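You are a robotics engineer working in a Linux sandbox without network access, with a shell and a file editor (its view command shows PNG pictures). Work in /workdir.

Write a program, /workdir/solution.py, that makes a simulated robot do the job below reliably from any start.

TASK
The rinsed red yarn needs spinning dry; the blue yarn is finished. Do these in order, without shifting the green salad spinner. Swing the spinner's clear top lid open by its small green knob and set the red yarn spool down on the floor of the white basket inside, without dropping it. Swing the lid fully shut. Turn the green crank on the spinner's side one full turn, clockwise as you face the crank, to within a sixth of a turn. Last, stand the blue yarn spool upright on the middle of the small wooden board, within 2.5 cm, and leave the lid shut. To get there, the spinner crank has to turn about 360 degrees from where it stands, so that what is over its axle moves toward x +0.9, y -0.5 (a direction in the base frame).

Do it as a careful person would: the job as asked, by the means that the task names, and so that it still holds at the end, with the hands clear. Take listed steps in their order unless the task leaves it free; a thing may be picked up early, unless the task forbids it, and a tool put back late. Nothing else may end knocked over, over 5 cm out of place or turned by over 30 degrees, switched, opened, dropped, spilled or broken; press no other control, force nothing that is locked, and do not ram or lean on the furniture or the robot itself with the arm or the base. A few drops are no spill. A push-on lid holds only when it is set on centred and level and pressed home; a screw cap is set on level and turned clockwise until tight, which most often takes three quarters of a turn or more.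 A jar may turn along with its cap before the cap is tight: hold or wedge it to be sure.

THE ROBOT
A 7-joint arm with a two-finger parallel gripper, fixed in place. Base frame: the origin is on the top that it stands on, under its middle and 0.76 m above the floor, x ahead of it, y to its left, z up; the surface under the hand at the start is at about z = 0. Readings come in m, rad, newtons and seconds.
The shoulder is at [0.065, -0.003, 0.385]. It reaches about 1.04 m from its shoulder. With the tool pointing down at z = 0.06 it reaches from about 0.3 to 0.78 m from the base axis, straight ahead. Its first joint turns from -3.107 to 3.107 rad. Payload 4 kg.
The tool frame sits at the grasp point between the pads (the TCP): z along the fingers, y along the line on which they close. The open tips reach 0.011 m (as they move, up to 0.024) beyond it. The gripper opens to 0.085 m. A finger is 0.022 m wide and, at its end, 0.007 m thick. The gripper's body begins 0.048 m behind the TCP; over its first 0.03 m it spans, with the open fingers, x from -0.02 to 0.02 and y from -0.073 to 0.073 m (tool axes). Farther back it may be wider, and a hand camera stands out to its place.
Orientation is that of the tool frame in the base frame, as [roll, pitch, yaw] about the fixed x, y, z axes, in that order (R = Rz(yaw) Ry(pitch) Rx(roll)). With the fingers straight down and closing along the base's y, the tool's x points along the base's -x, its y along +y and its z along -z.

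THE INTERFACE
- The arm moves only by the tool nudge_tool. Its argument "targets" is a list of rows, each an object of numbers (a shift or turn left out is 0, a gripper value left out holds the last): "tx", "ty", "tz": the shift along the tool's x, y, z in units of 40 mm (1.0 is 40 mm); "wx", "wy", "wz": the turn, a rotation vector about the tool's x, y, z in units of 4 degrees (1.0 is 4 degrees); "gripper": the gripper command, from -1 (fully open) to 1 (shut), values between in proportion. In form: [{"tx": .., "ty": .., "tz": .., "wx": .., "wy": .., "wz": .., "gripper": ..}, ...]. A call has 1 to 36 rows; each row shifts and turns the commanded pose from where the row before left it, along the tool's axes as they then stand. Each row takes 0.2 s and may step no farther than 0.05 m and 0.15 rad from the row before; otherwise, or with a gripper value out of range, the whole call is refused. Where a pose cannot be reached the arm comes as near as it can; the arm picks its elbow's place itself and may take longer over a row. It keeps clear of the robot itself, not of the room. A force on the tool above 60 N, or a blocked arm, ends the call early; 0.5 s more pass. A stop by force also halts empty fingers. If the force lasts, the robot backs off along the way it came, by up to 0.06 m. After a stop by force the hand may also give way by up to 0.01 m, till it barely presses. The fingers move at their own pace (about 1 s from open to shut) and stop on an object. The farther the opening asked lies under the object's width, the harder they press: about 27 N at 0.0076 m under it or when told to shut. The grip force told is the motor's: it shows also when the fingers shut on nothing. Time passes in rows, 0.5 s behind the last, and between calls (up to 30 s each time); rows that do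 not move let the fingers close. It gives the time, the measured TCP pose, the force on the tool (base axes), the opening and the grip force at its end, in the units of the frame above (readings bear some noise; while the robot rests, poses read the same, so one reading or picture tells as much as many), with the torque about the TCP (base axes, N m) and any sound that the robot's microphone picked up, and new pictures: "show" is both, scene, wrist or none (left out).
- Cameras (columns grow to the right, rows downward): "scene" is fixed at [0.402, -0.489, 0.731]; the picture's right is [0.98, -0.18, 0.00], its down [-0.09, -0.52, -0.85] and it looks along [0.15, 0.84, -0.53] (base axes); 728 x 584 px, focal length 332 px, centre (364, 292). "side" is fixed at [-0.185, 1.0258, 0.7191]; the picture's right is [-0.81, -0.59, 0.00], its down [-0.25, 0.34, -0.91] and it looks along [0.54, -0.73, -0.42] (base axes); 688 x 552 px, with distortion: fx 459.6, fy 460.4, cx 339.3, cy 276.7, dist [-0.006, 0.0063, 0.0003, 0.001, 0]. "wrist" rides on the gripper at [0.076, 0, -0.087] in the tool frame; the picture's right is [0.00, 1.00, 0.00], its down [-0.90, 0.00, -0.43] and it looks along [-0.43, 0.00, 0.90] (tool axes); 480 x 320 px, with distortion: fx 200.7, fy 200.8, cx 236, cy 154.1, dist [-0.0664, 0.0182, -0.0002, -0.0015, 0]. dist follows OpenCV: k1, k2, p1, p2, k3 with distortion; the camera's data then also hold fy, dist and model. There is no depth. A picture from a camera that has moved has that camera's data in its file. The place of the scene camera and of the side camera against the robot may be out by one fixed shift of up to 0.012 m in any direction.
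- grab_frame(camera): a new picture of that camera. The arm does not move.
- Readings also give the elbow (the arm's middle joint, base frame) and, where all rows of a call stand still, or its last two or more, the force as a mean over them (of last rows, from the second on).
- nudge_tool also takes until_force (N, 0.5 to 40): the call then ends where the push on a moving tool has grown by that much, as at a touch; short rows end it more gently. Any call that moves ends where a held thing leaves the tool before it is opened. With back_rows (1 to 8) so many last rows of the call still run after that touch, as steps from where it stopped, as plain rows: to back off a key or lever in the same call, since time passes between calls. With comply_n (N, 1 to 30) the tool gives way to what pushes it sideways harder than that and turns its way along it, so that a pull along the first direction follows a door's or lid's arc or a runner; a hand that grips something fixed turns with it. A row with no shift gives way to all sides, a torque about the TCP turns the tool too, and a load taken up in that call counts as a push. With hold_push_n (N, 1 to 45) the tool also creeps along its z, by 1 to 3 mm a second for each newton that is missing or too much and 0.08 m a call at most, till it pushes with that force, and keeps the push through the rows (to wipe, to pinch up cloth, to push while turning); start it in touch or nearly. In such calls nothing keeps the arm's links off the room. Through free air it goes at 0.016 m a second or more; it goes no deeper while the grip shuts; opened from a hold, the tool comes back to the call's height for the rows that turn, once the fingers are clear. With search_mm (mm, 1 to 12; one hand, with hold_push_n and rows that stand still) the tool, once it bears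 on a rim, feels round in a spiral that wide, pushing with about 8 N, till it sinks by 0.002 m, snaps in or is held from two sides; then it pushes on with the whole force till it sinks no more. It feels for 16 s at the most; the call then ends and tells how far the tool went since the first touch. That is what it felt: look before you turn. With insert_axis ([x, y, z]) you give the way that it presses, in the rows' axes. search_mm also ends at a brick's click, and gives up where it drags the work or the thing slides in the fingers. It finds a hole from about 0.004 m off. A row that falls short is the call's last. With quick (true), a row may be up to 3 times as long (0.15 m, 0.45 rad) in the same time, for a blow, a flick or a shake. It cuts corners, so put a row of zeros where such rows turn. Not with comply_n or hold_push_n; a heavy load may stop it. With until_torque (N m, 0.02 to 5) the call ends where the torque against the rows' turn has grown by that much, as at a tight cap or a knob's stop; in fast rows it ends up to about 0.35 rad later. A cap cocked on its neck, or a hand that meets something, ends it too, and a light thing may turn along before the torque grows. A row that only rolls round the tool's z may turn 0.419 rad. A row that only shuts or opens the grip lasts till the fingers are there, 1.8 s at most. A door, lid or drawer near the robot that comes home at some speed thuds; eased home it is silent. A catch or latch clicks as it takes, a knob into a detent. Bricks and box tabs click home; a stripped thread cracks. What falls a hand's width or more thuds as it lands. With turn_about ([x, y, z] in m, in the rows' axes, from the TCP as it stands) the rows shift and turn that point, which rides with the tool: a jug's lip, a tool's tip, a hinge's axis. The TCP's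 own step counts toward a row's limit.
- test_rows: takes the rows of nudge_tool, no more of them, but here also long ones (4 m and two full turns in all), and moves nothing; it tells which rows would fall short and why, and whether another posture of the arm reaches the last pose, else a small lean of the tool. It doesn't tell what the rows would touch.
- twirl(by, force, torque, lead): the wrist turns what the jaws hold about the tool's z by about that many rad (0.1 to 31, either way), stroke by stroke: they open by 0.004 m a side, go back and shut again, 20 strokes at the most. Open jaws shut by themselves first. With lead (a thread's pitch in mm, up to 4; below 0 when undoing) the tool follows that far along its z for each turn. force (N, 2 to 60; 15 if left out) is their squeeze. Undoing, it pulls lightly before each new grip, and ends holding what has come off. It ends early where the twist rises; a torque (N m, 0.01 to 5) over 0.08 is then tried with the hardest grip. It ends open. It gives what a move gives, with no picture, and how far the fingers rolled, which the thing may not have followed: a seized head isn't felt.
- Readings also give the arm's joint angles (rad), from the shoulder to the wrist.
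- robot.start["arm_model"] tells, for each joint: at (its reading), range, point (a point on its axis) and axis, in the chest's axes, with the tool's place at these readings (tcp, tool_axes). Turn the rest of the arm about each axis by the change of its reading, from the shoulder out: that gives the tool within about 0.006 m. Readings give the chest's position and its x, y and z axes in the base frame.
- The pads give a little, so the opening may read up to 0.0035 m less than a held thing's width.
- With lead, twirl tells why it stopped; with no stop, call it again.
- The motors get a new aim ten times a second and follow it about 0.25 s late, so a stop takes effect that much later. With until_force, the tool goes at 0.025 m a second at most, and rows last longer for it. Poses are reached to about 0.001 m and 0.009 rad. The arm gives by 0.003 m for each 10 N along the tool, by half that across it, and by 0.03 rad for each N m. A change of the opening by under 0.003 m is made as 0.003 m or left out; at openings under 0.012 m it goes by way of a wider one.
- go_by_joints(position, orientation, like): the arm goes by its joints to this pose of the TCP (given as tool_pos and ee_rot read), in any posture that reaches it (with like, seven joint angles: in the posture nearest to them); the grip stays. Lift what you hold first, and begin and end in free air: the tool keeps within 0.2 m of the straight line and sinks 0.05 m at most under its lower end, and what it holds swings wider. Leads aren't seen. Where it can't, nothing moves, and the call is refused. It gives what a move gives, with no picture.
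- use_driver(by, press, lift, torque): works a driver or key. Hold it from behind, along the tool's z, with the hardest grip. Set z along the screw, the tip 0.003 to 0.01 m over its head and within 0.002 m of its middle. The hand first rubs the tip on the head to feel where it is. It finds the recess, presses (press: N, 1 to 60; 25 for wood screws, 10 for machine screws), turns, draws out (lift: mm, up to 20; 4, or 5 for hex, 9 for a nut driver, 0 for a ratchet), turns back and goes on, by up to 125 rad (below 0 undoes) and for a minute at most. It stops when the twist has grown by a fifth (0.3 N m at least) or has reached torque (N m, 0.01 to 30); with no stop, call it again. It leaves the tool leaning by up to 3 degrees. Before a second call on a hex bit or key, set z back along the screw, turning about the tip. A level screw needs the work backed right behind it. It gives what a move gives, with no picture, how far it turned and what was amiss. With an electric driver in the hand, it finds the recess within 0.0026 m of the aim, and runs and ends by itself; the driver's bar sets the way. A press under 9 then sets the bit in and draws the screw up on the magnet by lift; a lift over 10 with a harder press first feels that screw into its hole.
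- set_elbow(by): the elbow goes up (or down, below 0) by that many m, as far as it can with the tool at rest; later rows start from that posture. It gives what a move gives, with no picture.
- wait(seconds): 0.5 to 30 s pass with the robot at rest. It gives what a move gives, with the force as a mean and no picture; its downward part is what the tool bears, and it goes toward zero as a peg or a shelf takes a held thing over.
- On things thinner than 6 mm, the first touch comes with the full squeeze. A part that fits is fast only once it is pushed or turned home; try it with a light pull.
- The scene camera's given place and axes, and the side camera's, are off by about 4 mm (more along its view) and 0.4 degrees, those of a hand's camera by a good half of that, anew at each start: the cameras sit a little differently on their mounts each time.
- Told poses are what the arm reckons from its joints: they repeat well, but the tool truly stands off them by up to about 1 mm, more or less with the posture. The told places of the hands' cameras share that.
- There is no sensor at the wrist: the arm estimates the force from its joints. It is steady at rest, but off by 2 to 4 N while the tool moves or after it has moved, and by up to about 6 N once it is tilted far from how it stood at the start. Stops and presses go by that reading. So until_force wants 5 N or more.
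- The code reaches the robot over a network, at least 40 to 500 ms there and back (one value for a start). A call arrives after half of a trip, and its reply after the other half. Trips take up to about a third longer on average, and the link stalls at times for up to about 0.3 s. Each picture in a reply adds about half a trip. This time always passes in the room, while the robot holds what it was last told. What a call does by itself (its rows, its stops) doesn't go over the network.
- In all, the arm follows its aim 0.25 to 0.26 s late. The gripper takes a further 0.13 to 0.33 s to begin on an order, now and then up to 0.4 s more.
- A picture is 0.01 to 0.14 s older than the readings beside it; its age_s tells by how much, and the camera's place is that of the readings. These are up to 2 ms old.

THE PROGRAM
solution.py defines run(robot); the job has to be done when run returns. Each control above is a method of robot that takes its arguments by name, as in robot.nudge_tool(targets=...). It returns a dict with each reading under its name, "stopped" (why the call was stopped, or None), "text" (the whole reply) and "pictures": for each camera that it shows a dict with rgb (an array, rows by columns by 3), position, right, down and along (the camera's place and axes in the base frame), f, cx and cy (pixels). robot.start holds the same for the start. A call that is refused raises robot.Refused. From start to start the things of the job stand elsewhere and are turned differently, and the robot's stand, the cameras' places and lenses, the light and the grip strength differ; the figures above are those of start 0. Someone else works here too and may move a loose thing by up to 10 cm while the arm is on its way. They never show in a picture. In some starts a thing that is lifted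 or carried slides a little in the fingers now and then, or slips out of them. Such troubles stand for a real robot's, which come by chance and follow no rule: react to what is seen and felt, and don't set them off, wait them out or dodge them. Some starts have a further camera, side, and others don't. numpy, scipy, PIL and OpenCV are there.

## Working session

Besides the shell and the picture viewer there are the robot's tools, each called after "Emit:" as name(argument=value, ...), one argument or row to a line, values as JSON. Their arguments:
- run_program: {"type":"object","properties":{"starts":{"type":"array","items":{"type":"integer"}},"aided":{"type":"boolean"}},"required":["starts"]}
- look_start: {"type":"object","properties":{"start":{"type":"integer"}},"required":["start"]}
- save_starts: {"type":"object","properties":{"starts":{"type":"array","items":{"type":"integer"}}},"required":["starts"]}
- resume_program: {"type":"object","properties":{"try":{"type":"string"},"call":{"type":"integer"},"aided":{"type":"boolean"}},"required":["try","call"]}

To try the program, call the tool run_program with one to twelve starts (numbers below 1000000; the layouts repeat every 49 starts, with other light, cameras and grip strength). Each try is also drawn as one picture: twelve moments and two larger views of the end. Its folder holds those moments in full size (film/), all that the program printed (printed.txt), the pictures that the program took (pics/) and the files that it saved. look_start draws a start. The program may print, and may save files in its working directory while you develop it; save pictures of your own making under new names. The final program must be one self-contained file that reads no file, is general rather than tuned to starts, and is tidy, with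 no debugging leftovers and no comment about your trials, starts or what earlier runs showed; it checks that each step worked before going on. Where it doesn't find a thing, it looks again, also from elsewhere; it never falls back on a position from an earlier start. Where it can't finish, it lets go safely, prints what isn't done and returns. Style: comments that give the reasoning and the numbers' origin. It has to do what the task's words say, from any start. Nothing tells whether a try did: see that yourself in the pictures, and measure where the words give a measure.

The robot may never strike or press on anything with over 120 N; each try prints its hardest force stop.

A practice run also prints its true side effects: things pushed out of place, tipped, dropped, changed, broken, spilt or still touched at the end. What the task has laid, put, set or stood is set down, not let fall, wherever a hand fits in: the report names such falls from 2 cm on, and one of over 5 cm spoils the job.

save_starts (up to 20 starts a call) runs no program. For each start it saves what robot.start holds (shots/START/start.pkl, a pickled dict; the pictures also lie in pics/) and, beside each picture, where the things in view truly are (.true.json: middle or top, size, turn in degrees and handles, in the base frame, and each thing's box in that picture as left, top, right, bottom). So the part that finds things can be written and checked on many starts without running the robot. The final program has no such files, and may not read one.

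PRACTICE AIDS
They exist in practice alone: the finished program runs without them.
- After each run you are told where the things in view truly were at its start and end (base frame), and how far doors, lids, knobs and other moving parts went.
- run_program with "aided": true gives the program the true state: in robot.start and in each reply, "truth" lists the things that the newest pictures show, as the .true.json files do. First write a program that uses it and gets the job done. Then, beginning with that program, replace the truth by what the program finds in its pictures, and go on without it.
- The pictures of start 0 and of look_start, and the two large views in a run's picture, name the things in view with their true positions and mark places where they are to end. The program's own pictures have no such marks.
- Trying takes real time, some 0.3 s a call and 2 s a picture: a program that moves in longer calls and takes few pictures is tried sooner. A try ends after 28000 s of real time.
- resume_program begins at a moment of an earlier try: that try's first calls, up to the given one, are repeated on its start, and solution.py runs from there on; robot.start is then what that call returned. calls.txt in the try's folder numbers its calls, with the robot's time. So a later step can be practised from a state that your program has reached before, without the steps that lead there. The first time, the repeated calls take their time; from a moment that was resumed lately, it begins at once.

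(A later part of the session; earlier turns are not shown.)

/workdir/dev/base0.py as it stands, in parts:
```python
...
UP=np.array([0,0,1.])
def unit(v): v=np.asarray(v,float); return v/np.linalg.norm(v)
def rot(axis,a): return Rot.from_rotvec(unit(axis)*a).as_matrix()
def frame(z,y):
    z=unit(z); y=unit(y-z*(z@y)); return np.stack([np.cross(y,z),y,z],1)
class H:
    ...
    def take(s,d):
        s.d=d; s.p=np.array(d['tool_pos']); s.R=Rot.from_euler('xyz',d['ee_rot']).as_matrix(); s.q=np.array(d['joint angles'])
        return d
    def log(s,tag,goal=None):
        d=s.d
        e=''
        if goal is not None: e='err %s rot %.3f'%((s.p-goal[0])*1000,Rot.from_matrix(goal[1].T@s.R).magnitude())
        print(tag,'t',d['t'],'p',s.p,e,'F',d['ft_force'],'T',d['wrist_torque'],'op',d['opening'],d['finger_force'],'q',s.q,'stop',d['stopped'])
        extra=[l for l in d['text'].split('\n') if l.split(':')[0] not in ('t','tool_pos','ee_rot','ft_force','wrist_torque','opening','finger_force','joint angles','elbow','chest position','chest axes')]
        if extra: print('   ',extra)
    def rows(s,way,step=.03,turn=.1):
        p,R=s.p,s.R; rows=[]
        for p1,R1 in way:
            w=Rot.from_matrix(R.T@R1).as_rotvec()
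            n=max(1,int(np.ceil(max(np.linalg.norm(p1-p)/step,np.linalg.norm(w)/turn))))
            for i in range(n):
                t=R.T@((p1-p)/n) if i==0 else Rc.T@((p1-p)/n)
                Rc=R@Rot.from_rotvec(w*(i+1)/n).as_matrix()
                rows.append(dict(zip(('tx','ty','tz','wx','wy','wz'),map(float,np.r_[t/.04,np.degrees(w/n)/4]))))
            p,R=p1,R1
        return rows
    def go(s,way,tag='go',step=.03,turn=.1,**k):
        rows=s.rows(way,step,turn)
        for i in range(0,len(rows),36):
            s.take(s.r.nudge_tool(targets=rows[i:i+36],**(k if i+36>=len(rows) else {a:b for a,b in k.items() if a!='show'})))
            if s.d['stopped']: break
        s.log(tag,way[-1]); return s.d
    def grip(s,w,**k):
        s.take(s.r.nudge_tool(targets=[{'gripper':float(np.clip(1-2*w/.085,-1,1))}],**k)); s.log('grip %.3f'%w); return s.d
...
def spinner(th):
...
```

```bash
cd /workdir; cut -c1-260 runs/003_start7/printed.txt | head -20; ls runs/003_start7 runs/003_start7/pics; cat runs/003_start7/calls.txt | cut -c1-200
```

```text
[{'name': 'spinner lid', 'centre': [0.443, 0.219, 0.246], 'handles': [[0.489, 0.144, 0.262]], 'moves': 'turns', 'axis': [-0.85, -0.52, 0.0], 'pivot': [0.371, 0.336, 0.244], 'now': -0.0, 'shut_open': [0.0, 95.0]}, {'name': 'yarn spool', 'centre': [0.656, 0.099,
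every row is in reach
go t 5.4 p [0.4879 0.1457 0.4113] err [-0.6487  0.9657 -0.7   ] rot 0.007 F [-0.1, -0.1, -0.8] T [-0.06, 0.03, 0.08] op 0.0851 0.1 q [ 0.328  0.351  0.002  1.41   0.003  1.386 -1.346] stop None
    ["joints allow a turn about the tool's z of: [1.92, -5.236]"]
go t 7.2 p [0.4891 0.144  0.3324] err [ 0.5513 -0.7343  0.4   ] rot 0.007 F [1.3, 0.1, 0.5] T [0.08, 0.14, -0.04] op 0.0851 0.0 q [ 0.319  0.403  0.003  1.593 -0.005  1.141 -1.335] stop None
    ["joints allow a turn about the tool's z of: [2.793, -5.411]"]
grip 0.050 t 9.0 p [0.4886 0.1445 0.3324]  F [1.6, 0.0, 0.2] T [0.08, 0.25, -0.02] op 0.0506 0.0 q [ 0.321  0.401  0.002  1.595 -0.005  1.14  -1.335] stop None
    ['mean force: [1.62, -0.02, 0.21]', "joints allow a turn about the tool's z of: [2.793, -5.411]"]
go t 10.6 p [0.4889 0.1449 0.2739] err [ 0.3513  0.1657 -0.1   ] rot 0.003 F [1.7, 0.7, 0.7] T [-0.16, 0.21, 0.17] op 0.0506 0.0 q [ 0.33   0.475  0.009  1.689 -0.002  0.979 -1.34 ] stop None
    ["joints allow a turn about the tool's z of: [2.793, -5.411]"]
grip 0.015 t 12.9 p [0.4886 0.1445 0.2739]  F [1.6, 0.1, 1.2] T [-0.33, 0.45, 0.08] op 0.0259 30.9 q [ 0.328  0.473  0.007  1.691 -0.002  0.977 -1.339] stop None
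    ['mean force: [1.6, 0.08, 0.54]', "joints allow a turn about the tool's z of: [2.793, -5.411]"]
go t 14.6 p [0.4844 0.1515 0.3126] err [ 0.3648 -0.5783  0.0718] rot 0.008 F [-1.6, 0.2, -2.5] T [-0.29, -0.08, -0.13] op 0.0259 30.7 q [ 0.513  0.412  0.073  1.669  0.168  1.052 -1.553] stop None
    ["joints allow a turn about the tool's z of: [2.618, -5.411]"]
[{'name': 'spinner lid', 'centre': [0.442, 0.221, 0.27], 'handles': [[0.486, 0.15, 0.301]], 'moves': 'turns', 'axis': [-0.85, -0.52, 0.0], 'pivot': [0.372, 0.336, 0.244], 'now': 10.0, 'shut_open': [0.0, 95.0]}]
go t 16.3 p [0.4766 0.1646 0.3495] err [ 0.5128 -0.4107  0.5257] rot 0.003 F [0.5, -3.2, -1.0] T [-0.16, 0.1, -0.25] op 0.0259 30.4 q [ 0.689  0.384  0.11   1.632  0.337  1.164 -1.747] stop None
    ["joints allow a turn about the tool's z of: [2.618, -5.585]"]
[{'name': 'spinner lid', 'centre': [0.439, 0.226, 0.293], 'handles': [[0.479, 0.162, 0.339]], 'moves': 'turns', 'axis': [-0.85, -0.52, 0.0], 'pivot': [0.372, 0.336, 0.244], 'now': 20.1, 'shut_open': [0.0, 95.0]}]
go t 18.0 p [0.4657 0.1831 0.383 ] err [ 0.7539 -0.0385  0.7692] rot 0.005 F [0.7, -3.4, 0.2] T [-0.13, -0.26, 0.19] op 0.0259 31.0 q [ 0.853  0.393  0.127  1.578  0.482  1.307 -1.915] stop None
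    ["joints allow a turn about the tool's z of: [1.222, -5.411]"]
runs/003_start7:
calls.txt
film
film.png
pics
printed.txt
solution.py

runs/003_start7/pics:
000_scene.json
000_scene.png
000_side.json
000_side.png
000_wrist.json
000_wrist.png
002_scene.json
002_scene.png
002_wrist.json
002_wrist.png
003_wrist.json
003_wrist.png
005_scene.json
005_scene.png
005_wrist.json
005_wrist.png
006_scene.json
006_scene.png
006_wrist.json
006_wrist.png
007_scene.json
007_scene.png
008_scene.json
008_scene.png
009_scene.json
009_scene.png
010_scene.json
010_scene.png
010_wrist.json
010_wrist.png
011_scene.json
011_scene.png
013_scene.json
013_scene.png
013_wrist.json
013_wrist.png
1 0.2 s test_rows
2 5.4 s nudge_tool
3 7.2 s nudge_tool
4 9.0 s nudge_tool
5 10.6 s nudge_tool
6 12.9 s nudge_tool
7 14.6 s nudge_tool
8 16.3 s nudge_tool
9 18.0 s nudge_tool
10 20.3 s nudge_tool
11 22.3 s nudge_tool
12 26.4 s wait
13 27.4 s nudge_tool
```

View /workdir/runs/003_start7/film.png

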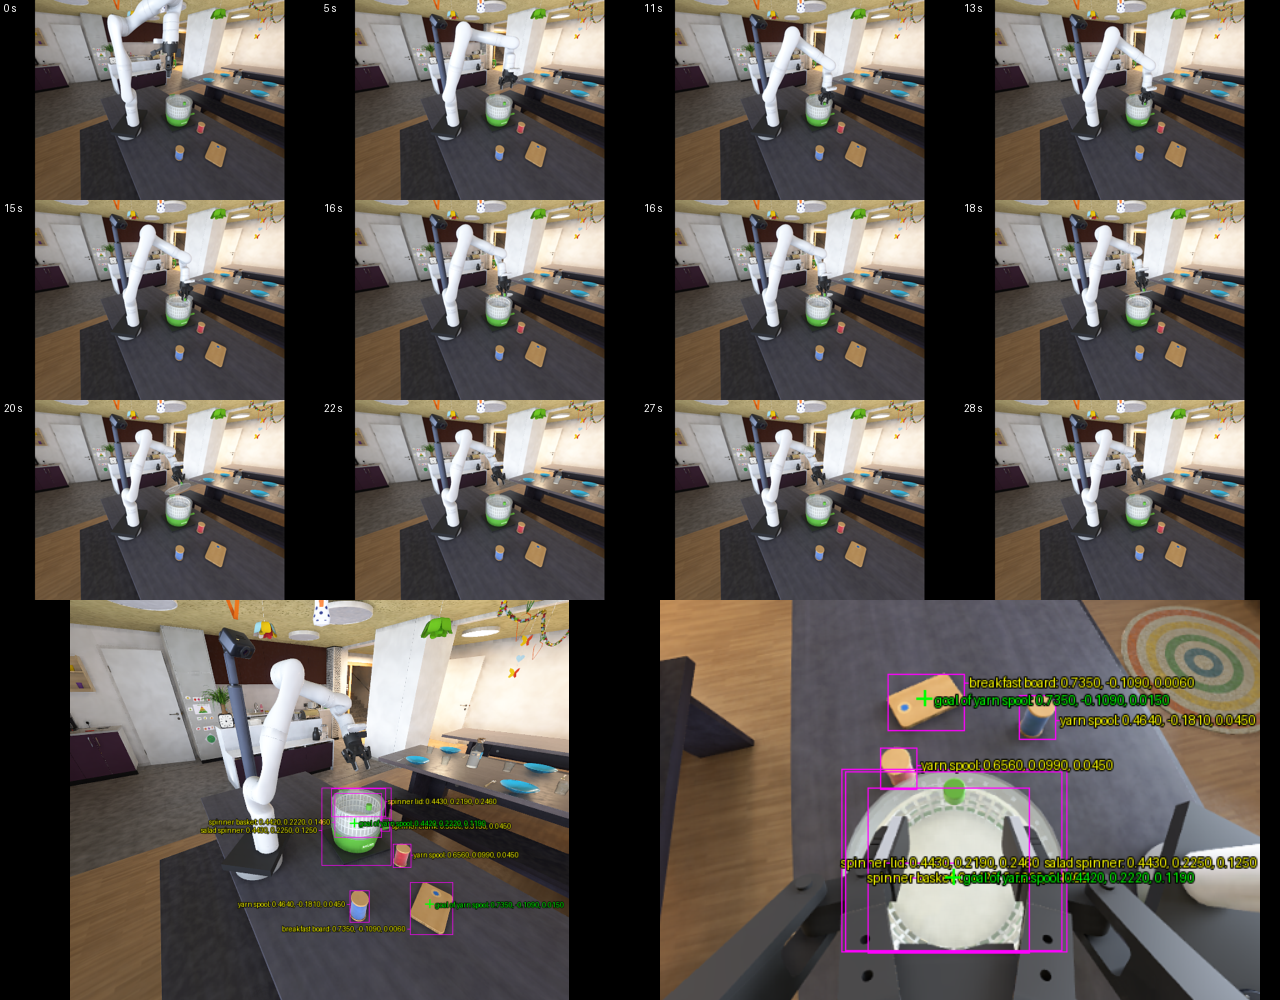

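```bash
cd /workdir; python3 - <<'E'
s=open('dev/base0.py').read()
s=s.replace("s.g=-1;","s.cp,s.cR=s.p,s.R;")
s=s.replace("p,R=s.p,s.R; rows=[]","p,R=s.cp,s.cR; rows=[]")
s=s.replace("        s.log(tag,way[-1]); return s.d","        s.cp,s.cR=(s.p,s.R) if s.d['stopped'] else way[-1]\n        s.log(tag,way[-1]); return s.d")
s=s.replace("'chest axes')]","'chest axes') and not l.startswith('joints allow')]")
open('dev/base0.py','w').write(s)
E
cat > dev/e2.py <<'E'
def run(robot):
    h=H(robot)
    c,X,Y=spinner(robot.start['truth'])
    ax=c+.192*X+.094*UP
    hp=lambda a: ax+rot(-X,np.radians(a))@(-.065*UP)
    z=unit(-UP-.2*X)
    R=[R for R in (frame(z,Y),frame(z,-Y)) if R[:,0]@X>0][0]
    def st():
        print('   ',[(t['name'],t.get('now'),t.get('centre'),t.get('pivot'),t.get('axis')) for t in h.d['truth'] if t['name'] in('spinner crank','salad spinner')])
    h.go([(hp(0)+.4*UP,R)],show='both')
    h.go([(hp(0)-.12*z,R)],show='both')
    h.grip(.045)
    h.go([(hp(0)-.005*z,R)],step=.015,show='both')
    h.grip(.019,show='both');st()
    for a in range(0,90,15):
        h.go([(hp(b)-.005*z,R) for b in np.linspace(a,a+15,4)[1:]],show='wrist');st()
    h.grip(.045,show='both');st()
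    h.take(robot.wait(seconds=3)); h.grip(.045,show='both');st()
E
cat dev/base0.py dev/e2.py > solution.py
```

```text
(no output)
```

Emit:
run_program(
  starts=[2],
  aided=true,
)

```text
start 2: the program ran to its end; ended at 30 s after 14 calls; force stops 0; side effects: none; picture: runs/004_start2/film.png
truly, at the start (base frame, m): spinner lid middle [0.463, 0.33, 0.246], turned to -0.0 degrees (shut 0.0, open 95.0); yarn spool middle [0.751, 0.036, 0.045], turned 35.0 degrees; spinner basket top [0.461, 0.328, 0.119], turned 126.0 degrees; spinner crank middle [0.358, 0.469, 0.045], turned to -0.0 degrees (shut 0.0, open 360.0); yarn spool middle [0.365, -0.078, 0.045], turned 34.0 degrees; breakfast board middle [0.653, -0.274, 0.006], turned 62.0 degrees
truly, at the end (base frame, m): spinner lid middle [0.464, 0.331, 0.246], turned to -0.0 degrees (shut 0.0, open 95.0); yarn spool middle [0.751, 0.036, 0.045], turned 35.0 degrees; spinner crank middle [0.399, 0.499, 0.086], turned to 80.7 degrees (shut 0.0, open 360.0); yarn spool middle [0.365, -0.078, 0.045], turned 34.0 degrees; breakfast board middle [0.653, -0.274, 0.006], turned 62.0 degrees; salad spinner middle [0.458, 0.33, 0.125], turned 126.0 degrees; spinner basket middle [0.462, 0.329, 0.146], turned to 484.4 degrees (shut 0.0, open 360.0)
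truly, parts that move: spinner lid turns from 0 (shut) to 95 (open) degrees: -0 at the start, -0 to -0 on the way, -0 at the end; spinner crank turns from 0 (shut) to 360 (open) degrees: -0 at the start, -0 to 81.5 on the way, 80.7 at the end; spinner basket turns from 0 (shut) to 360 (open) degrees: -0 at the start, -0 to 1.6 on the way, 1.6 at the end; spinner basket turns from 0 (shut) to 360 (open) degrees: -0 at the start, -0 to 484.4 on the way, 484.4 at the end; spinner basket turns from 0 (shut) to 360 (open) degrees: 84 at the start, 84 to 84 on the way, 84 at the end; spinner basket turns from 0 (shut) to 360 (open) degrees: 162.1 at the start, 162.1 to 405.2 on the way, 405.2 at the end; spinner basket turns from 0 (shut) to 360 (open) degrees: 334.4 at the start, 334.4 to 334.4 on the way, 334.4 at the end; spinner basket turns from 0 (shut) to 360 (open) degrees: 489 at the start, 489 to 489 on the way, 489 at the end
378, 0.443, 0.094], [0.59, -0.81, 0.0]), ('salad spinner', None, [0.458, 0.329, 0.125], None, None)]
go t 15.5 p [0.374  0.503  0.0423] err [ 0.22    0.0664 -0.3113] rot 0.007 F [1.1, 2.5, -1.9] T [-0.23, -0.16, -0.17] op 0.0217 4.2 q [1.154 1.15  0.108 1.157 0.099 0.927 1.028] stop None
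    [('spinner crank', 27.0, [0.379, 0.485, 0.05], [0.379, 0.445, 0.094], [0.58, -0.81, 0.0]), ('salad spinner', None, [0.459, 0.33, 0.125], None, None)]
go t 17.2 p [0.3857 0.5111 0.0535] err [1.051  0.2236 0.559 ] rot 0.007 F [1.0, 3.4, 0.0] T [-0.37, -0.09, -0.14] op 0.0217 5.0 q [1.147 1.155 0.122 1.098 0.082 0.979 1.054] stop None
    [('spinner crank', 41.3, [0.388, 0.491, 0.057], [0.38, 0.445, 0.094], [0.58, -0.81, 0.0]), ('salad spinner', None, [0.459, 0.331, 0.125], None, None)]
go t 18.6 p [0.3945 0.5175 0.0682] err [1.5109 0.5289 1.7971] rot 0.007 F [1.2, 1.1, 2.0] T [-0.27, -0.13, -0.15] op 0.0217 4.5 q [1.136 1.152 0.119 1.047 0.084 1.03  1.066] stop None
    [('spinner crank', 55.7, [0.395, 0.496, 0.066], [0.38, 0.445, 0.094], [0.58, -0.81, 0.0]), ('salad spinner', None, [0.459, 0.33, 0.125], None, None)]
go t 20.2 p [0.3983 0.5205 0.0822] err [ 0.0681 -0.3024  0.1203] rot 0.007 F [0.9, 0.0, -0.9] T [0.03, -0.06, -0.1] op 0.0217 4.4 q [1.131 1.141 0.117 1.021 0.087 1.068 1.075] stop None
    [('spinner crank', 67.5, [0.397, 0.498, 0.075], [0.379, 0.445, 0.094], [0.59, -0.81, 0.0]), ('salad spinner', None, [0.459, 0.33, 0.125], None, None)]
go t 21.8 p [0.4002 0.5222 0.0998] err [0.1798 0.0909 0.8971] rot 0.004 F [0.1, 1.5, 1.2] T [-0.05, 0.01, -0.06] op 0.0217 4.6 q [1.127 1.121 0.113 1.004 0.089 1.105 1.082] stop None
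    [('spinner crank', 81.5, [0.399, 0.499, 0.087], [0.378, 0.444, 0.094], [0.59, -0.81, 0.0]), ('salad spinner', None, [0.458, 0.33, 0.125], None, None)]
grip 0.045 t 24.2 p [0.4008 0.5218 0.0994]  F [-0.7, 0.5, 0.7] T [-0.12, -0.01, -0.01] op 0.0456 0.0 q [1.126 1.122 0.112 1.002 0.089 1.107 1.084] stop None
    ['mean force: [0.38, 0.97, 1.02]']
    [('spinner crank', 80.7, [0.399, 0.499, 0.086], [0.378, 0.444, 0.094], [0.59, -0.81, 0.0]), ('salad spinner', None, [0.458, 0.33, 0.125], None, None)]
grip 0.045 t 29.2 p [0.4007 0.522  0.0993]  F [-0.7, 0.5, 0.6] T [-0.13, -0.03, 0.0] op 0.0456 0.0 q [1.126 1.122 0.112 1.002 0.089 1.107 1.084] stop None
    ['mean force: [-0.73, 0.54, 0.66]']
    [('spinner crank', 80.7, [0.399, 0.499, 0.086], [0.378, 0.444, 0.094], [0.59, -0.81, 0.0]), ('salad spinner', None, [0.458, 0.33, 0.125], None, None)]
```

```bash
cd /workdir; cut -c1-260 runs/004_start2/printed.txt | head -12; python3 - <<'E'
from PIL import Image
import glob
fs=[f'runs/003_start7/pics/{n}_wrist.png' for n in ('002','003','006','010')]+[f'runs/004_start2/pics/{n}_wrist.png' for n in ('001','002','004','005','008','011','012','014')]
W=Image.new('RGB',(1920,960))
for i,f in enumerate(fs): W.paste(Image.open(f),((i%4)*480,(i//4)*320))
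W.save('pics/wr.png')
E
```

```text
go t 2.7 p [0.3485 0.4836 0.429 ] err [ 0.3817  0.6337 -0.    ] rot 0.004 F [-1.5, 1.6, 1.4] T [-0.27, -0.23, 0.0] op 0.0853 0.1 q [1.176 0.717 0.136 0.756 0.093 1.758 1.141] stop None
go t 5.7 p [0.335  0.502  0.1471] err [0.7671 0.0326 0.4303] rot 0.005 F [0.0, -0.6, 0.8] T [0.04, -0.06, 0.02] op 0.0853 0.0 q [1.225 0.949 0.129 1.23  0.08  1.065 1.012] stop None
grip 0.045 t 7.5 p [0.3344 0.5018 0.1467]  F [-0.6, -0.5, 1.0] T [0.08, -0.16, 0.01] op 0.0453 0.1 q [1.225 0.949 0.129 1.232 0.08  1.063 1.012] stop None
    ['mean force: [-0.58, -0.5, 1.02]']
go t 9.8 p [0.3486 0.4834 0.0339] err [ 1.0602 -0.3581 -0.0029] rot 0.005 F [0.1, 2.1, 0.8] T [-0.27, -0.06, -0.11] op 0.0453 0.0 q [1.187 1.115 0.115 1.292 0.099 0.836 0.998] stop None
grip 0.019 t 11.6 p [0.3482 0.4833 0.0345]  F [-0.6, 1.5, 1.0] T [-0.28, -0.04, -0.14] op 0.0217 4.3 q [1.187 1.114 0.115 1.293 0.099 0.836 0.998] stop None
    ['mean force: [-0.17, 1.85, 0.96]']
    [('spinner crank', 0.3, [0.358, 0.469, 0.045], [0.377, 0.443, 0.094], [0.59, -0.81, 0.0]), ('salad spinner', None, [0.458, 0.329, 0.125], None, None)]
go t 14.0 p [0.3615 0.4931 0.0358] err [ 0.3773 -0.584  -0.3177] rot 0.005 F [0.5, 0.4, 1.2] T [-0.11, -0.21, -0.09] op 0.0211 4.0 q [1.169 1.136 0.112 1.222 0.099 0.881 1.014] stop None
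    [('spinner crank', 14.0, [0.369, 0.477, 0.046], [0.378, 0.443, 0.094], [0.59, -0.81, 0.0]), ('salad spinner', None, [0.458, 0.329, 0.125], None, None)]
go t 15.5 p [0.374  0.503  0.0423] err [ 0.22    0.0664 -0.3113] rot 0.007 F [1.1, 2.5, -1.9] T [-0.23, -0.16, -0.17] op 0.0217 4.2 q [1.154 1.15  0.108 1.157 0.099 0.927 1.028] stop None
    [('spinner crank', 27.0, [0.379, 0.485, 0.05], [0.379, 0.445, 0.094], [0.58, -0.81, 0.0]), ('salad spinner', None, [0.459, 0.33, 0.125], None, None)]Traceback (most recent call last):
  File "<stdin>", line 5, in <module>
    fp = builtins.open(filename, "rb")
FileNotFoundError: [Errno 2] No such file or directory: 'runs/004_start2/pics/014_wrist.png'
```

View /workdir/pics/wr.png

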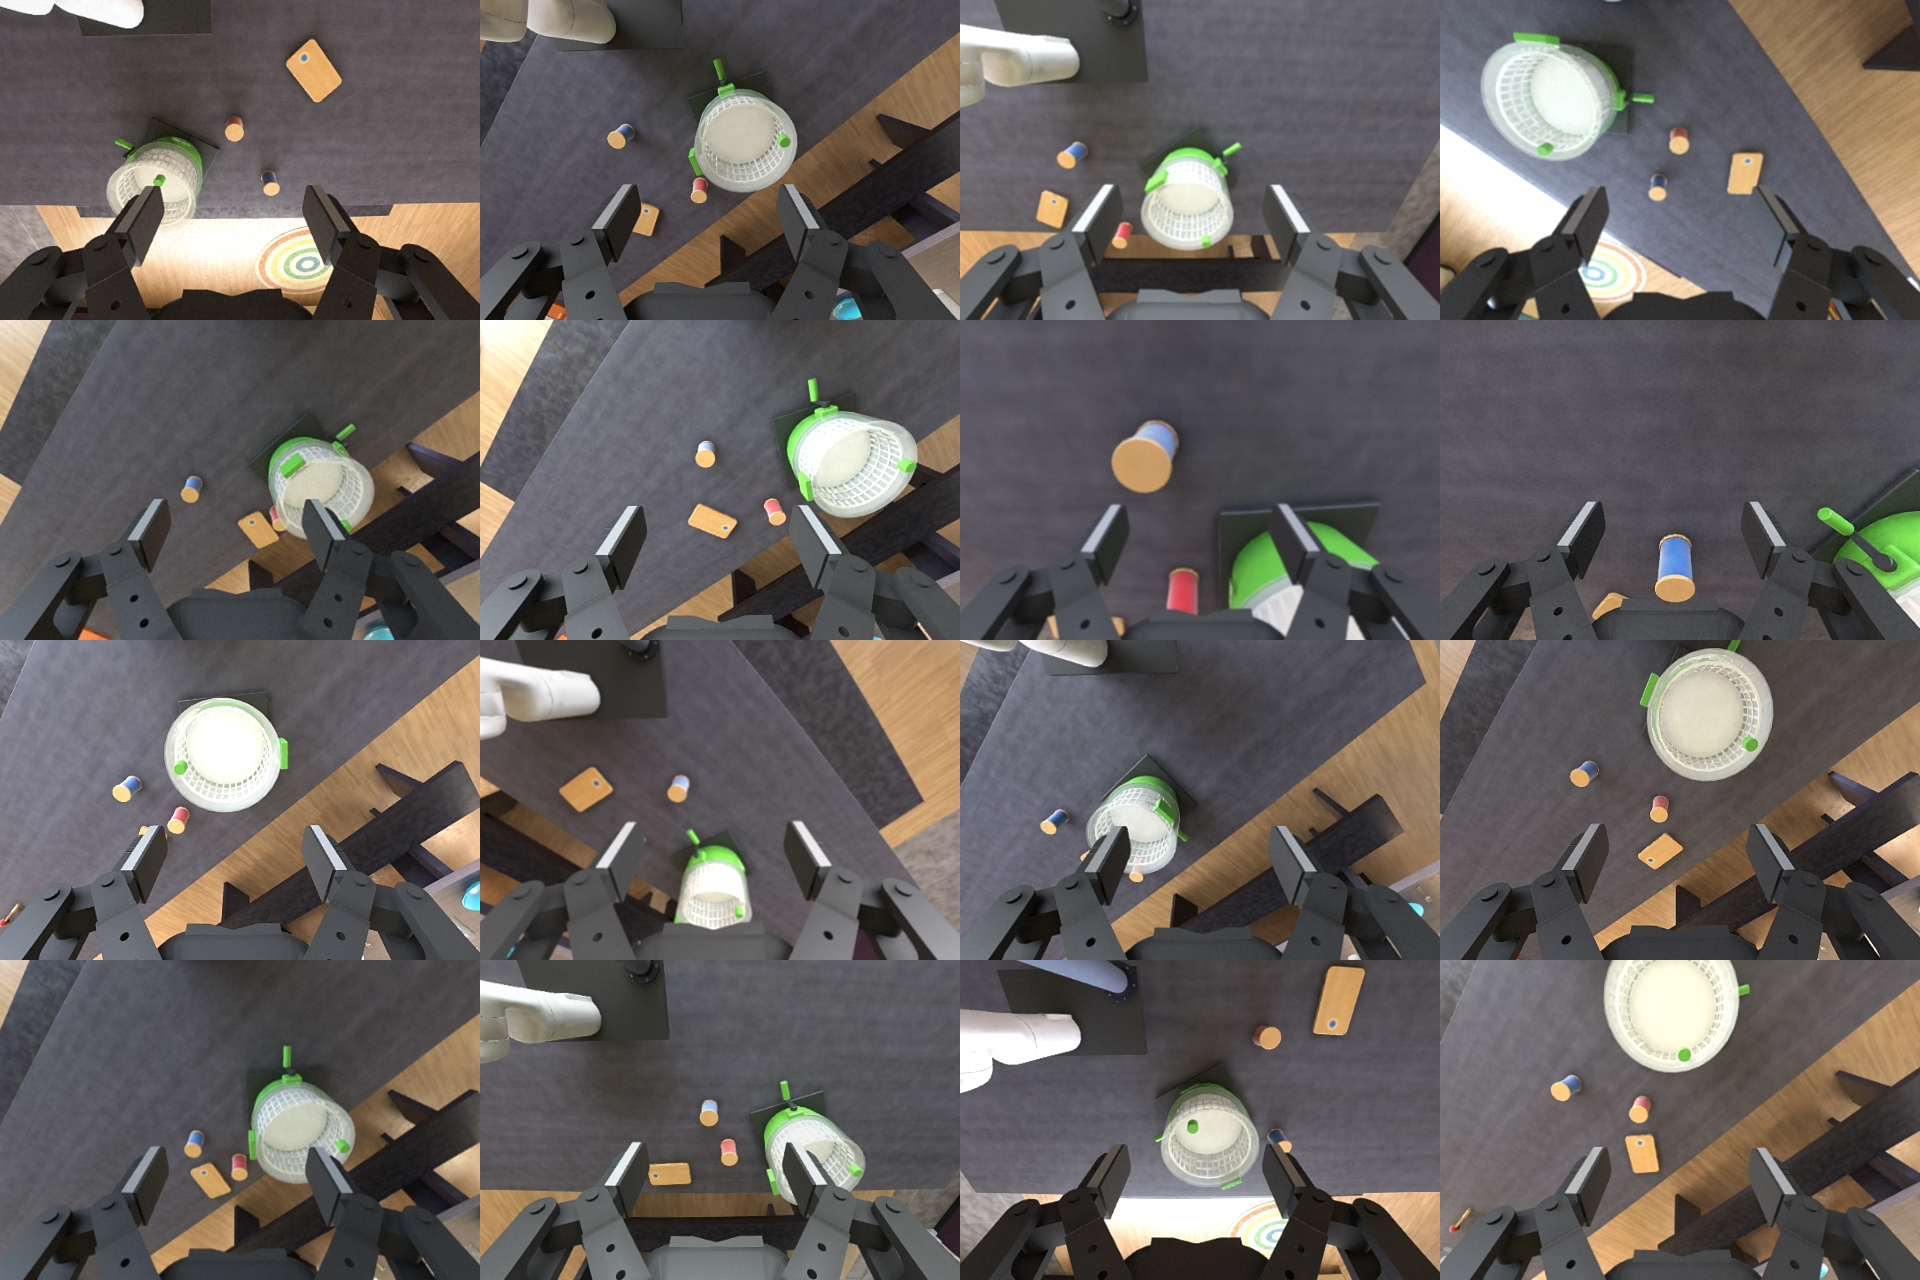

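```bash
cd /workdir; cat > mont.py <<'E'
import sys
from PIL import Image, ImageDraw
out=sys.argv[1]; cols=int(sys.argv[2]); w=int(sys.argv[3]); fs=sys.argv[4:]
ims=[Image.open(f).convert('RGB') for f in fs]
h=max(int(i.height*w/i.width) for i in ims)
W=Image.new('RGB',(w*cols,h*((len(ims)+cols-1)//cols)))
for i,(im,f) in enumerate(zip(ims,fs)):
    im=im.resize((w,int(im.height*w/im.width)),Image.LANCZOS); ImageDraw.Draw(im).text((2,2),'/'.join(f.split('/')[-3:]),fill=(255,255,0))
    W.paste(im,((i%cols)*w,(i//cols)*h))
W.save(out)
E
python3 mont.py pics/a.png 4 400 runs/003_start7/pics/0{02,03,06,10}_wrist.png $(ls runs/004_start2/pics/*_wrist.png | sed -n '2,5p;8p;11,13p')
```

```text
(no output)
```

View /workdir/pics/a.png

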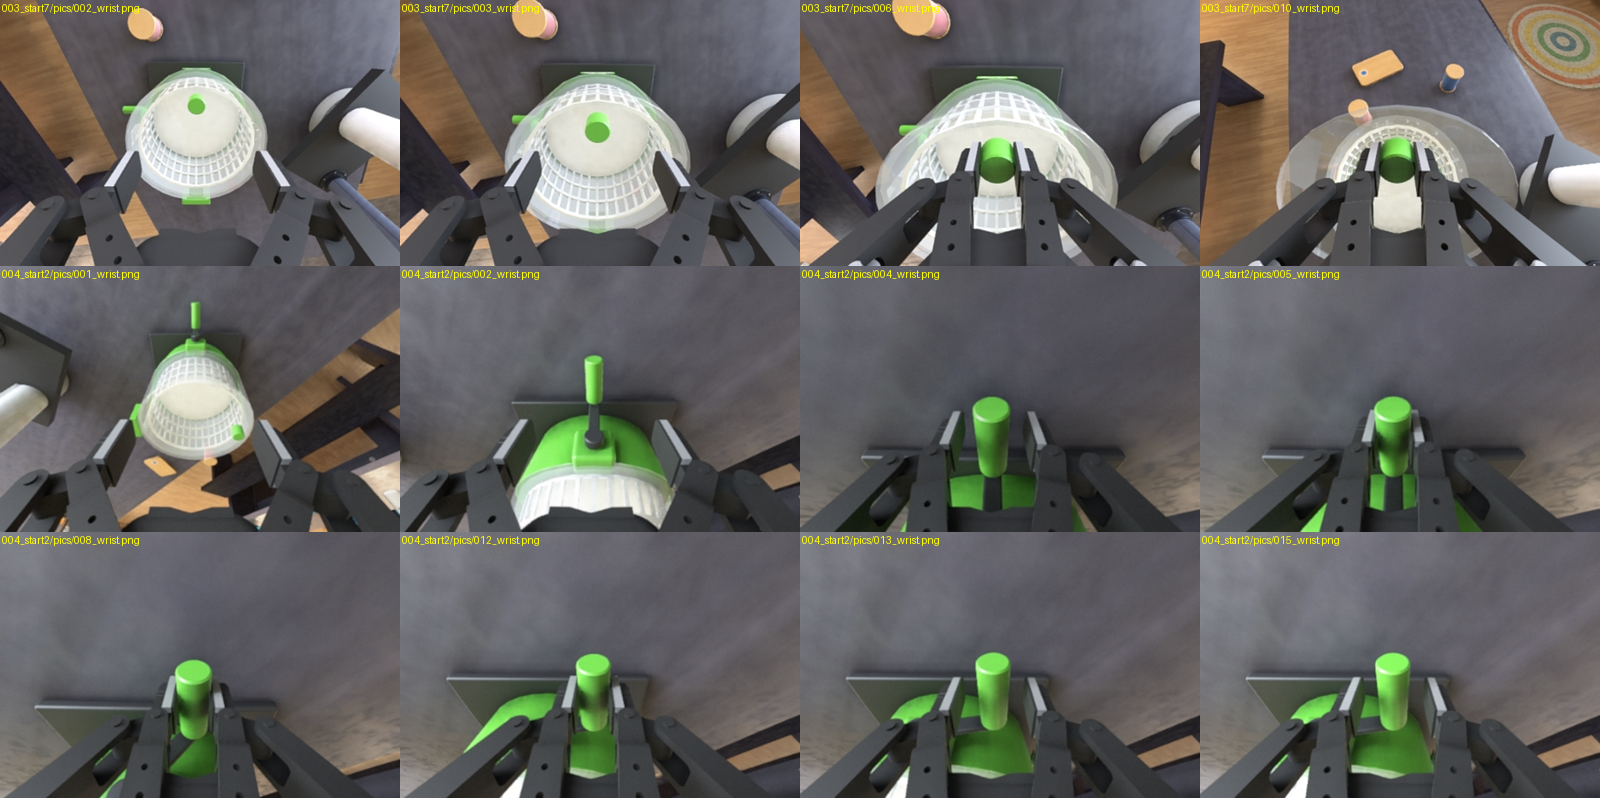

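```bash
cd /workdir; cat > dev/e3.py <<'E'
def run(robot):
    h=H(robot)
    c,X,Y=spinner(robot.start['truth'])
    def st():
        print('   ',[(t['name'][-5:],t.get('now'),t.get('pivot'),t.get('axis')) for t in h.d['truth'] if t['name'] in('spinner crank','spinner lid')])
    ax=c+.192*X+.094*UP
    hp=lambda a: ax+rot(-X,np.radians(a))@(-.065*UP)
    z=unit(-UP-.2*X)
    R=[R for R in (frame(z,Y),frame(z,-Y)) if R[:,0]@X>0][0]
    def cp(a,b,back=.005):
        Rb=rot(-X,np.radians(b))@R
        return (hp(a)-back*Rb[:,2],Rb)
    h.go([(hp(0)+.4*UP,R)])
    h.go([(hp(0)-.12*z,R)])
    h.grip(.04)
    h.go([cp(0,-20)],step=.015)
    for a in range(0,360,40):
        h.grip(.017)
        h.go([cp(a+d,-20+d) for d in np.linspace(0,40,9)[1:]])
        h.grip(.036)
        h.go([cp(a+40,20-d) for d in np.linspace(0,40,9)[1:]],show='wrist');st()
    h.go([(hp(0)-.12*z,R),(hp(0)+.4*UP-.03*z,R)],show='wrist')
    pv=c+.1355*Y+.244*UP; P=c-.089*Y+.268*UP
    R0=[Q for Q in (frame(-UP,X),frame(-UP,-X)) if Q[:,0]@Y<0][0]
    def lp(a,back=.012):
        Rb=rot(-X,np.radians(a*20/95))@R0
        return (pv+rot(-X,np.radians(a))@(P-pv)-back*Rb[:,2],Rb)
    h.go([lp(0,.15)],show='wrist')
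    h.grip(.05)
    h.go([lp(0)],step=.015)
    h.grip(.02,show='wrist')
    for a0,a1 in ((0,30),(30,60),(60,80),(80,94)):
        h.go([lp(a) for a in np.linspace(a0,a1,8)[1:]],show='both');st()
    a0=94
    for a1 in (90,86,82,78,74):
        h.grip(.05,show='wrist');st()
        h.take(robot.wait(seconds=2));h.grip(.02)
        if h.d['opening']<.022: break
        h.go([lp(a) for a in np.linspace(a0,a1,3)[1:]],show='wrist');st();a0=a1
E
cat dev/base0.py dev/e3.py > solution.py
```

```text
(no output)
```

Emit:
run_program(
  starts=[2],
  aided=true,
)

```text
start 2: the program ran to its end; ended at 151 s after 68 calls; force stops 0; side effects: none; picture: runs/005_start2/film.png
truly, at the start (base frame, m): spinner lid middle [0.463, 0.33, 0.246], turned to -0.0 degrees (shut 0.0, open 95.0); yarn spool middle [0.751, 0.036, 0.045], turned 35.0 degrees; spinner basket top [0.461, 0.328, 0.119], turned 126.0 degrees; spinner crank middle [0.358, 0.469, 0.045], turned to -0.0 degrees (shut 0.0, open 360.0); yarn spool middle [0.365, -0.078, 0.045], turned 34.0 degrees; breakfast board middle [0.653, -0.274, 0.006], turned 62.0 degrees
truly, at the end (base frame, m): spinner lid middle [0.459, 0.324, 0.246], turned to -0.0 degrees (shut 0.0, open 95.0); yarn spool middle [0.751, 0.036, 0.045], turned 35.0 degrees; spinner basket top [0.456, 0.323, 0.119], turned 130.0 degrees; spinner crank middle [0.355, 0.465, 0.045], turned to 360.7 degrees (shut 0.0, open 360.0); yarn spool middle [0.365, -0.078, 0.045], turned 34.0 degrees; breakfast board middle [0.653, -0.274, 0.006], turned 62.0 degrees; spinner basket middle [0.456, 0.323, 0.146], turned to 2164.3 degrees (shut 0.0, open 360.0); salad spinner middle [0.453, 0.323, 0.125], turned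 125.0 degrees
truly, parts that move: spinner lid turns from 0 (shut) to 95 (open) degrees: -0 at the start, -0 to 94.5 on the way, -0 at the end; spinner crank turns from 0 (shut) to 360 (open) degrees: -0 at the start, -0 to 361 on the way, 360.7 at the end; spinner basket turns from 0 (shut) to 360 (open) degrees: -0 at the start, -0 to 470.7 on the way, 470.7 at the end; spinner basket turns from 0 (shut) to 360 (open) degrees: 471.5 at the start, 470.5 to 471.5 on the way, 470.5 at the end; spinner basket turns from 0 (shut) to 360 (open) degrees: 713.7 at the start, 713.3 to 713.7 on the way, 713.3 at the end; spinner basket turns from 0 (shut) to 360 (open) degrees: 715.7 at the start, 715.7 to 951.7 on the way, 951.7 at the end; spinner basket turns from 0 (shut) to 360 (open) degrees: 1189.5 at the start, 1189.5 to 1191.8 on the way, 1191.8 at the end; spinner basket turns from 0 (shut) to 360 (open) degrees: 1441.2 at the start, 1441.2 to 2165.8 on the way, 2164.3 at the end
-0.22, -0.12, -0.33] op 0.026 19.9 q [ 1.124 -0.161  0.325  1.806  0.108  1.143 -0.195] stop None
    [('r lid', 86.4, [0.346, 0.244, 0.244], [0.58, -0.81, 0.0]), ('crank', 360.7, [0.374, 0.438, 0.094], [0.58, -0.81, 0.0])]
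grip 0.050 t 129.2 p [0.3329 0.2342 0.4839]  F [-0.2, 1.8, -0.2] T [-0.31, -0.17, -0.18] op 0.0505 0.0 q [ 1.122 -0.161  0.323  1.806  0.11   1.143 -0.195] stop None
    ['mean force: [-0.34, 1.9, 0.04]']
    [('r lid', 86.3, [0.346, 0.244, 0.244], [0.58, -0.81, 0.0]), ('crank', 360.7, [0.374, 0.438, 0.094], [0.58, -0.81, 0.0])]
grip 0.020 t 134.5 p [0.3329 0.2343 0.4839]  F [-0.7, 2.3, 0.1] T [-0.47, -0.31, -0.39] op 0.026 19.9 q [ 1.122 -0.161  0.321  1.806  0.11   1.143 -0.199] stop None
    ['mean force: [-0.29, 1.78, -0.11]']
go t 135.6 p [0.3462 0.2438 0.4836] err [-8.9624 -6.511   2.4852] rot 0.033 F [-2.8, 2.4, 10.6] T [0.09, -0.25, -0.2] op 0.026 20.0 q [ 1.114 -0.106  0.347  1.759  0.079  1.152 -0.159] stop None
    [('r lid', 82.2, [0.346, 0.244, 0.244], [0.58, -0.81, 0.0]), ('crank', 360.7, [0.374, 0.438, 0.094], [0.58, -0.81, 0.0])]
grip 0.050 t 137.8 p [0.3463 0.2438 0.4835]  F [-1.9, 0.4, -0.3] T [-0.07, -0.41, -0.18] op 0.0505 0.2 q [ 1.112 -0.106  0.346  1.759  0.08   1.152 -0.161] stop None
    ['mean force: [-1.97, 0.49, -0.39]']
    [('r lid', 82.2, [0.346, 0.244, 0.244], [0.58, -0.81, 0.0]), ('crank', 360.7, [0.374, 0.438, 0.094], [0.58, -0.81, 0.0])]
grip 0.020 t 142.9 p [0.3463 0.2439 0.4836]  F [-2.0, 0.5, -0.3] T [-0.05, -0.33, -0.03] op 0.026 20.0 q [ 1.112 -0.106  0.344  1.759  0.08   1.154 -0.162] stop None
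    ['mean force: [-1.89, 0.45, -0.34]']
go t 144.1 p [0.359  0.2531 0.4821] err [-8.993  -6.5872  2.0055] rot 0.035 F [-0.2, 0.5, 10.1] T [-0.08, -0.15, -0.11] op 0.026 20.9 q [ 1.103 -0.058  0.361  1.719  0.056  1.157 -0.129] stop None
    [('r lid', 78.2, [0.346, 0.244, 0.244], [0.58, -0.81, 0.0]), ('crank', 360.7, [0.374, 0.438, 0.094], [0.58, -0.81, 0.0])]
grip 0.050 t 146.2 p [0.3591 0.2531 0.482 ]  F [-0.6, -0.6, 0.6] T [-0.07, -0.15, -0.09] op 0.0505 0.1 q [ 1.103 -0.059  0.36   1.719  0.058  1.157 -0.131] stop None
    ['mean force: [-0.48, -0.63, 0.77]', 'heard: thud']
    [('r lid', -0.0, [0.346, 0.244, 0.244], [0.58, -0.81, 0.0]), ('crank', 360.7, [0.374, 0.438, 0.094], [0.58, -0.81, 0.0])]
grip 0.020 t 150.6 p [0.3591 0.2531 0.482 ]  F [-0.6, -0.6, 0.7] T [-0.09, -0.16, -0.09] op 0.0205 0.1 q [ 1.103 -0.058  0.36   1.719  0.058  1.155 -0.131] stop None
    ['mean force: [-0.59, -0.56, 0.66]']
```

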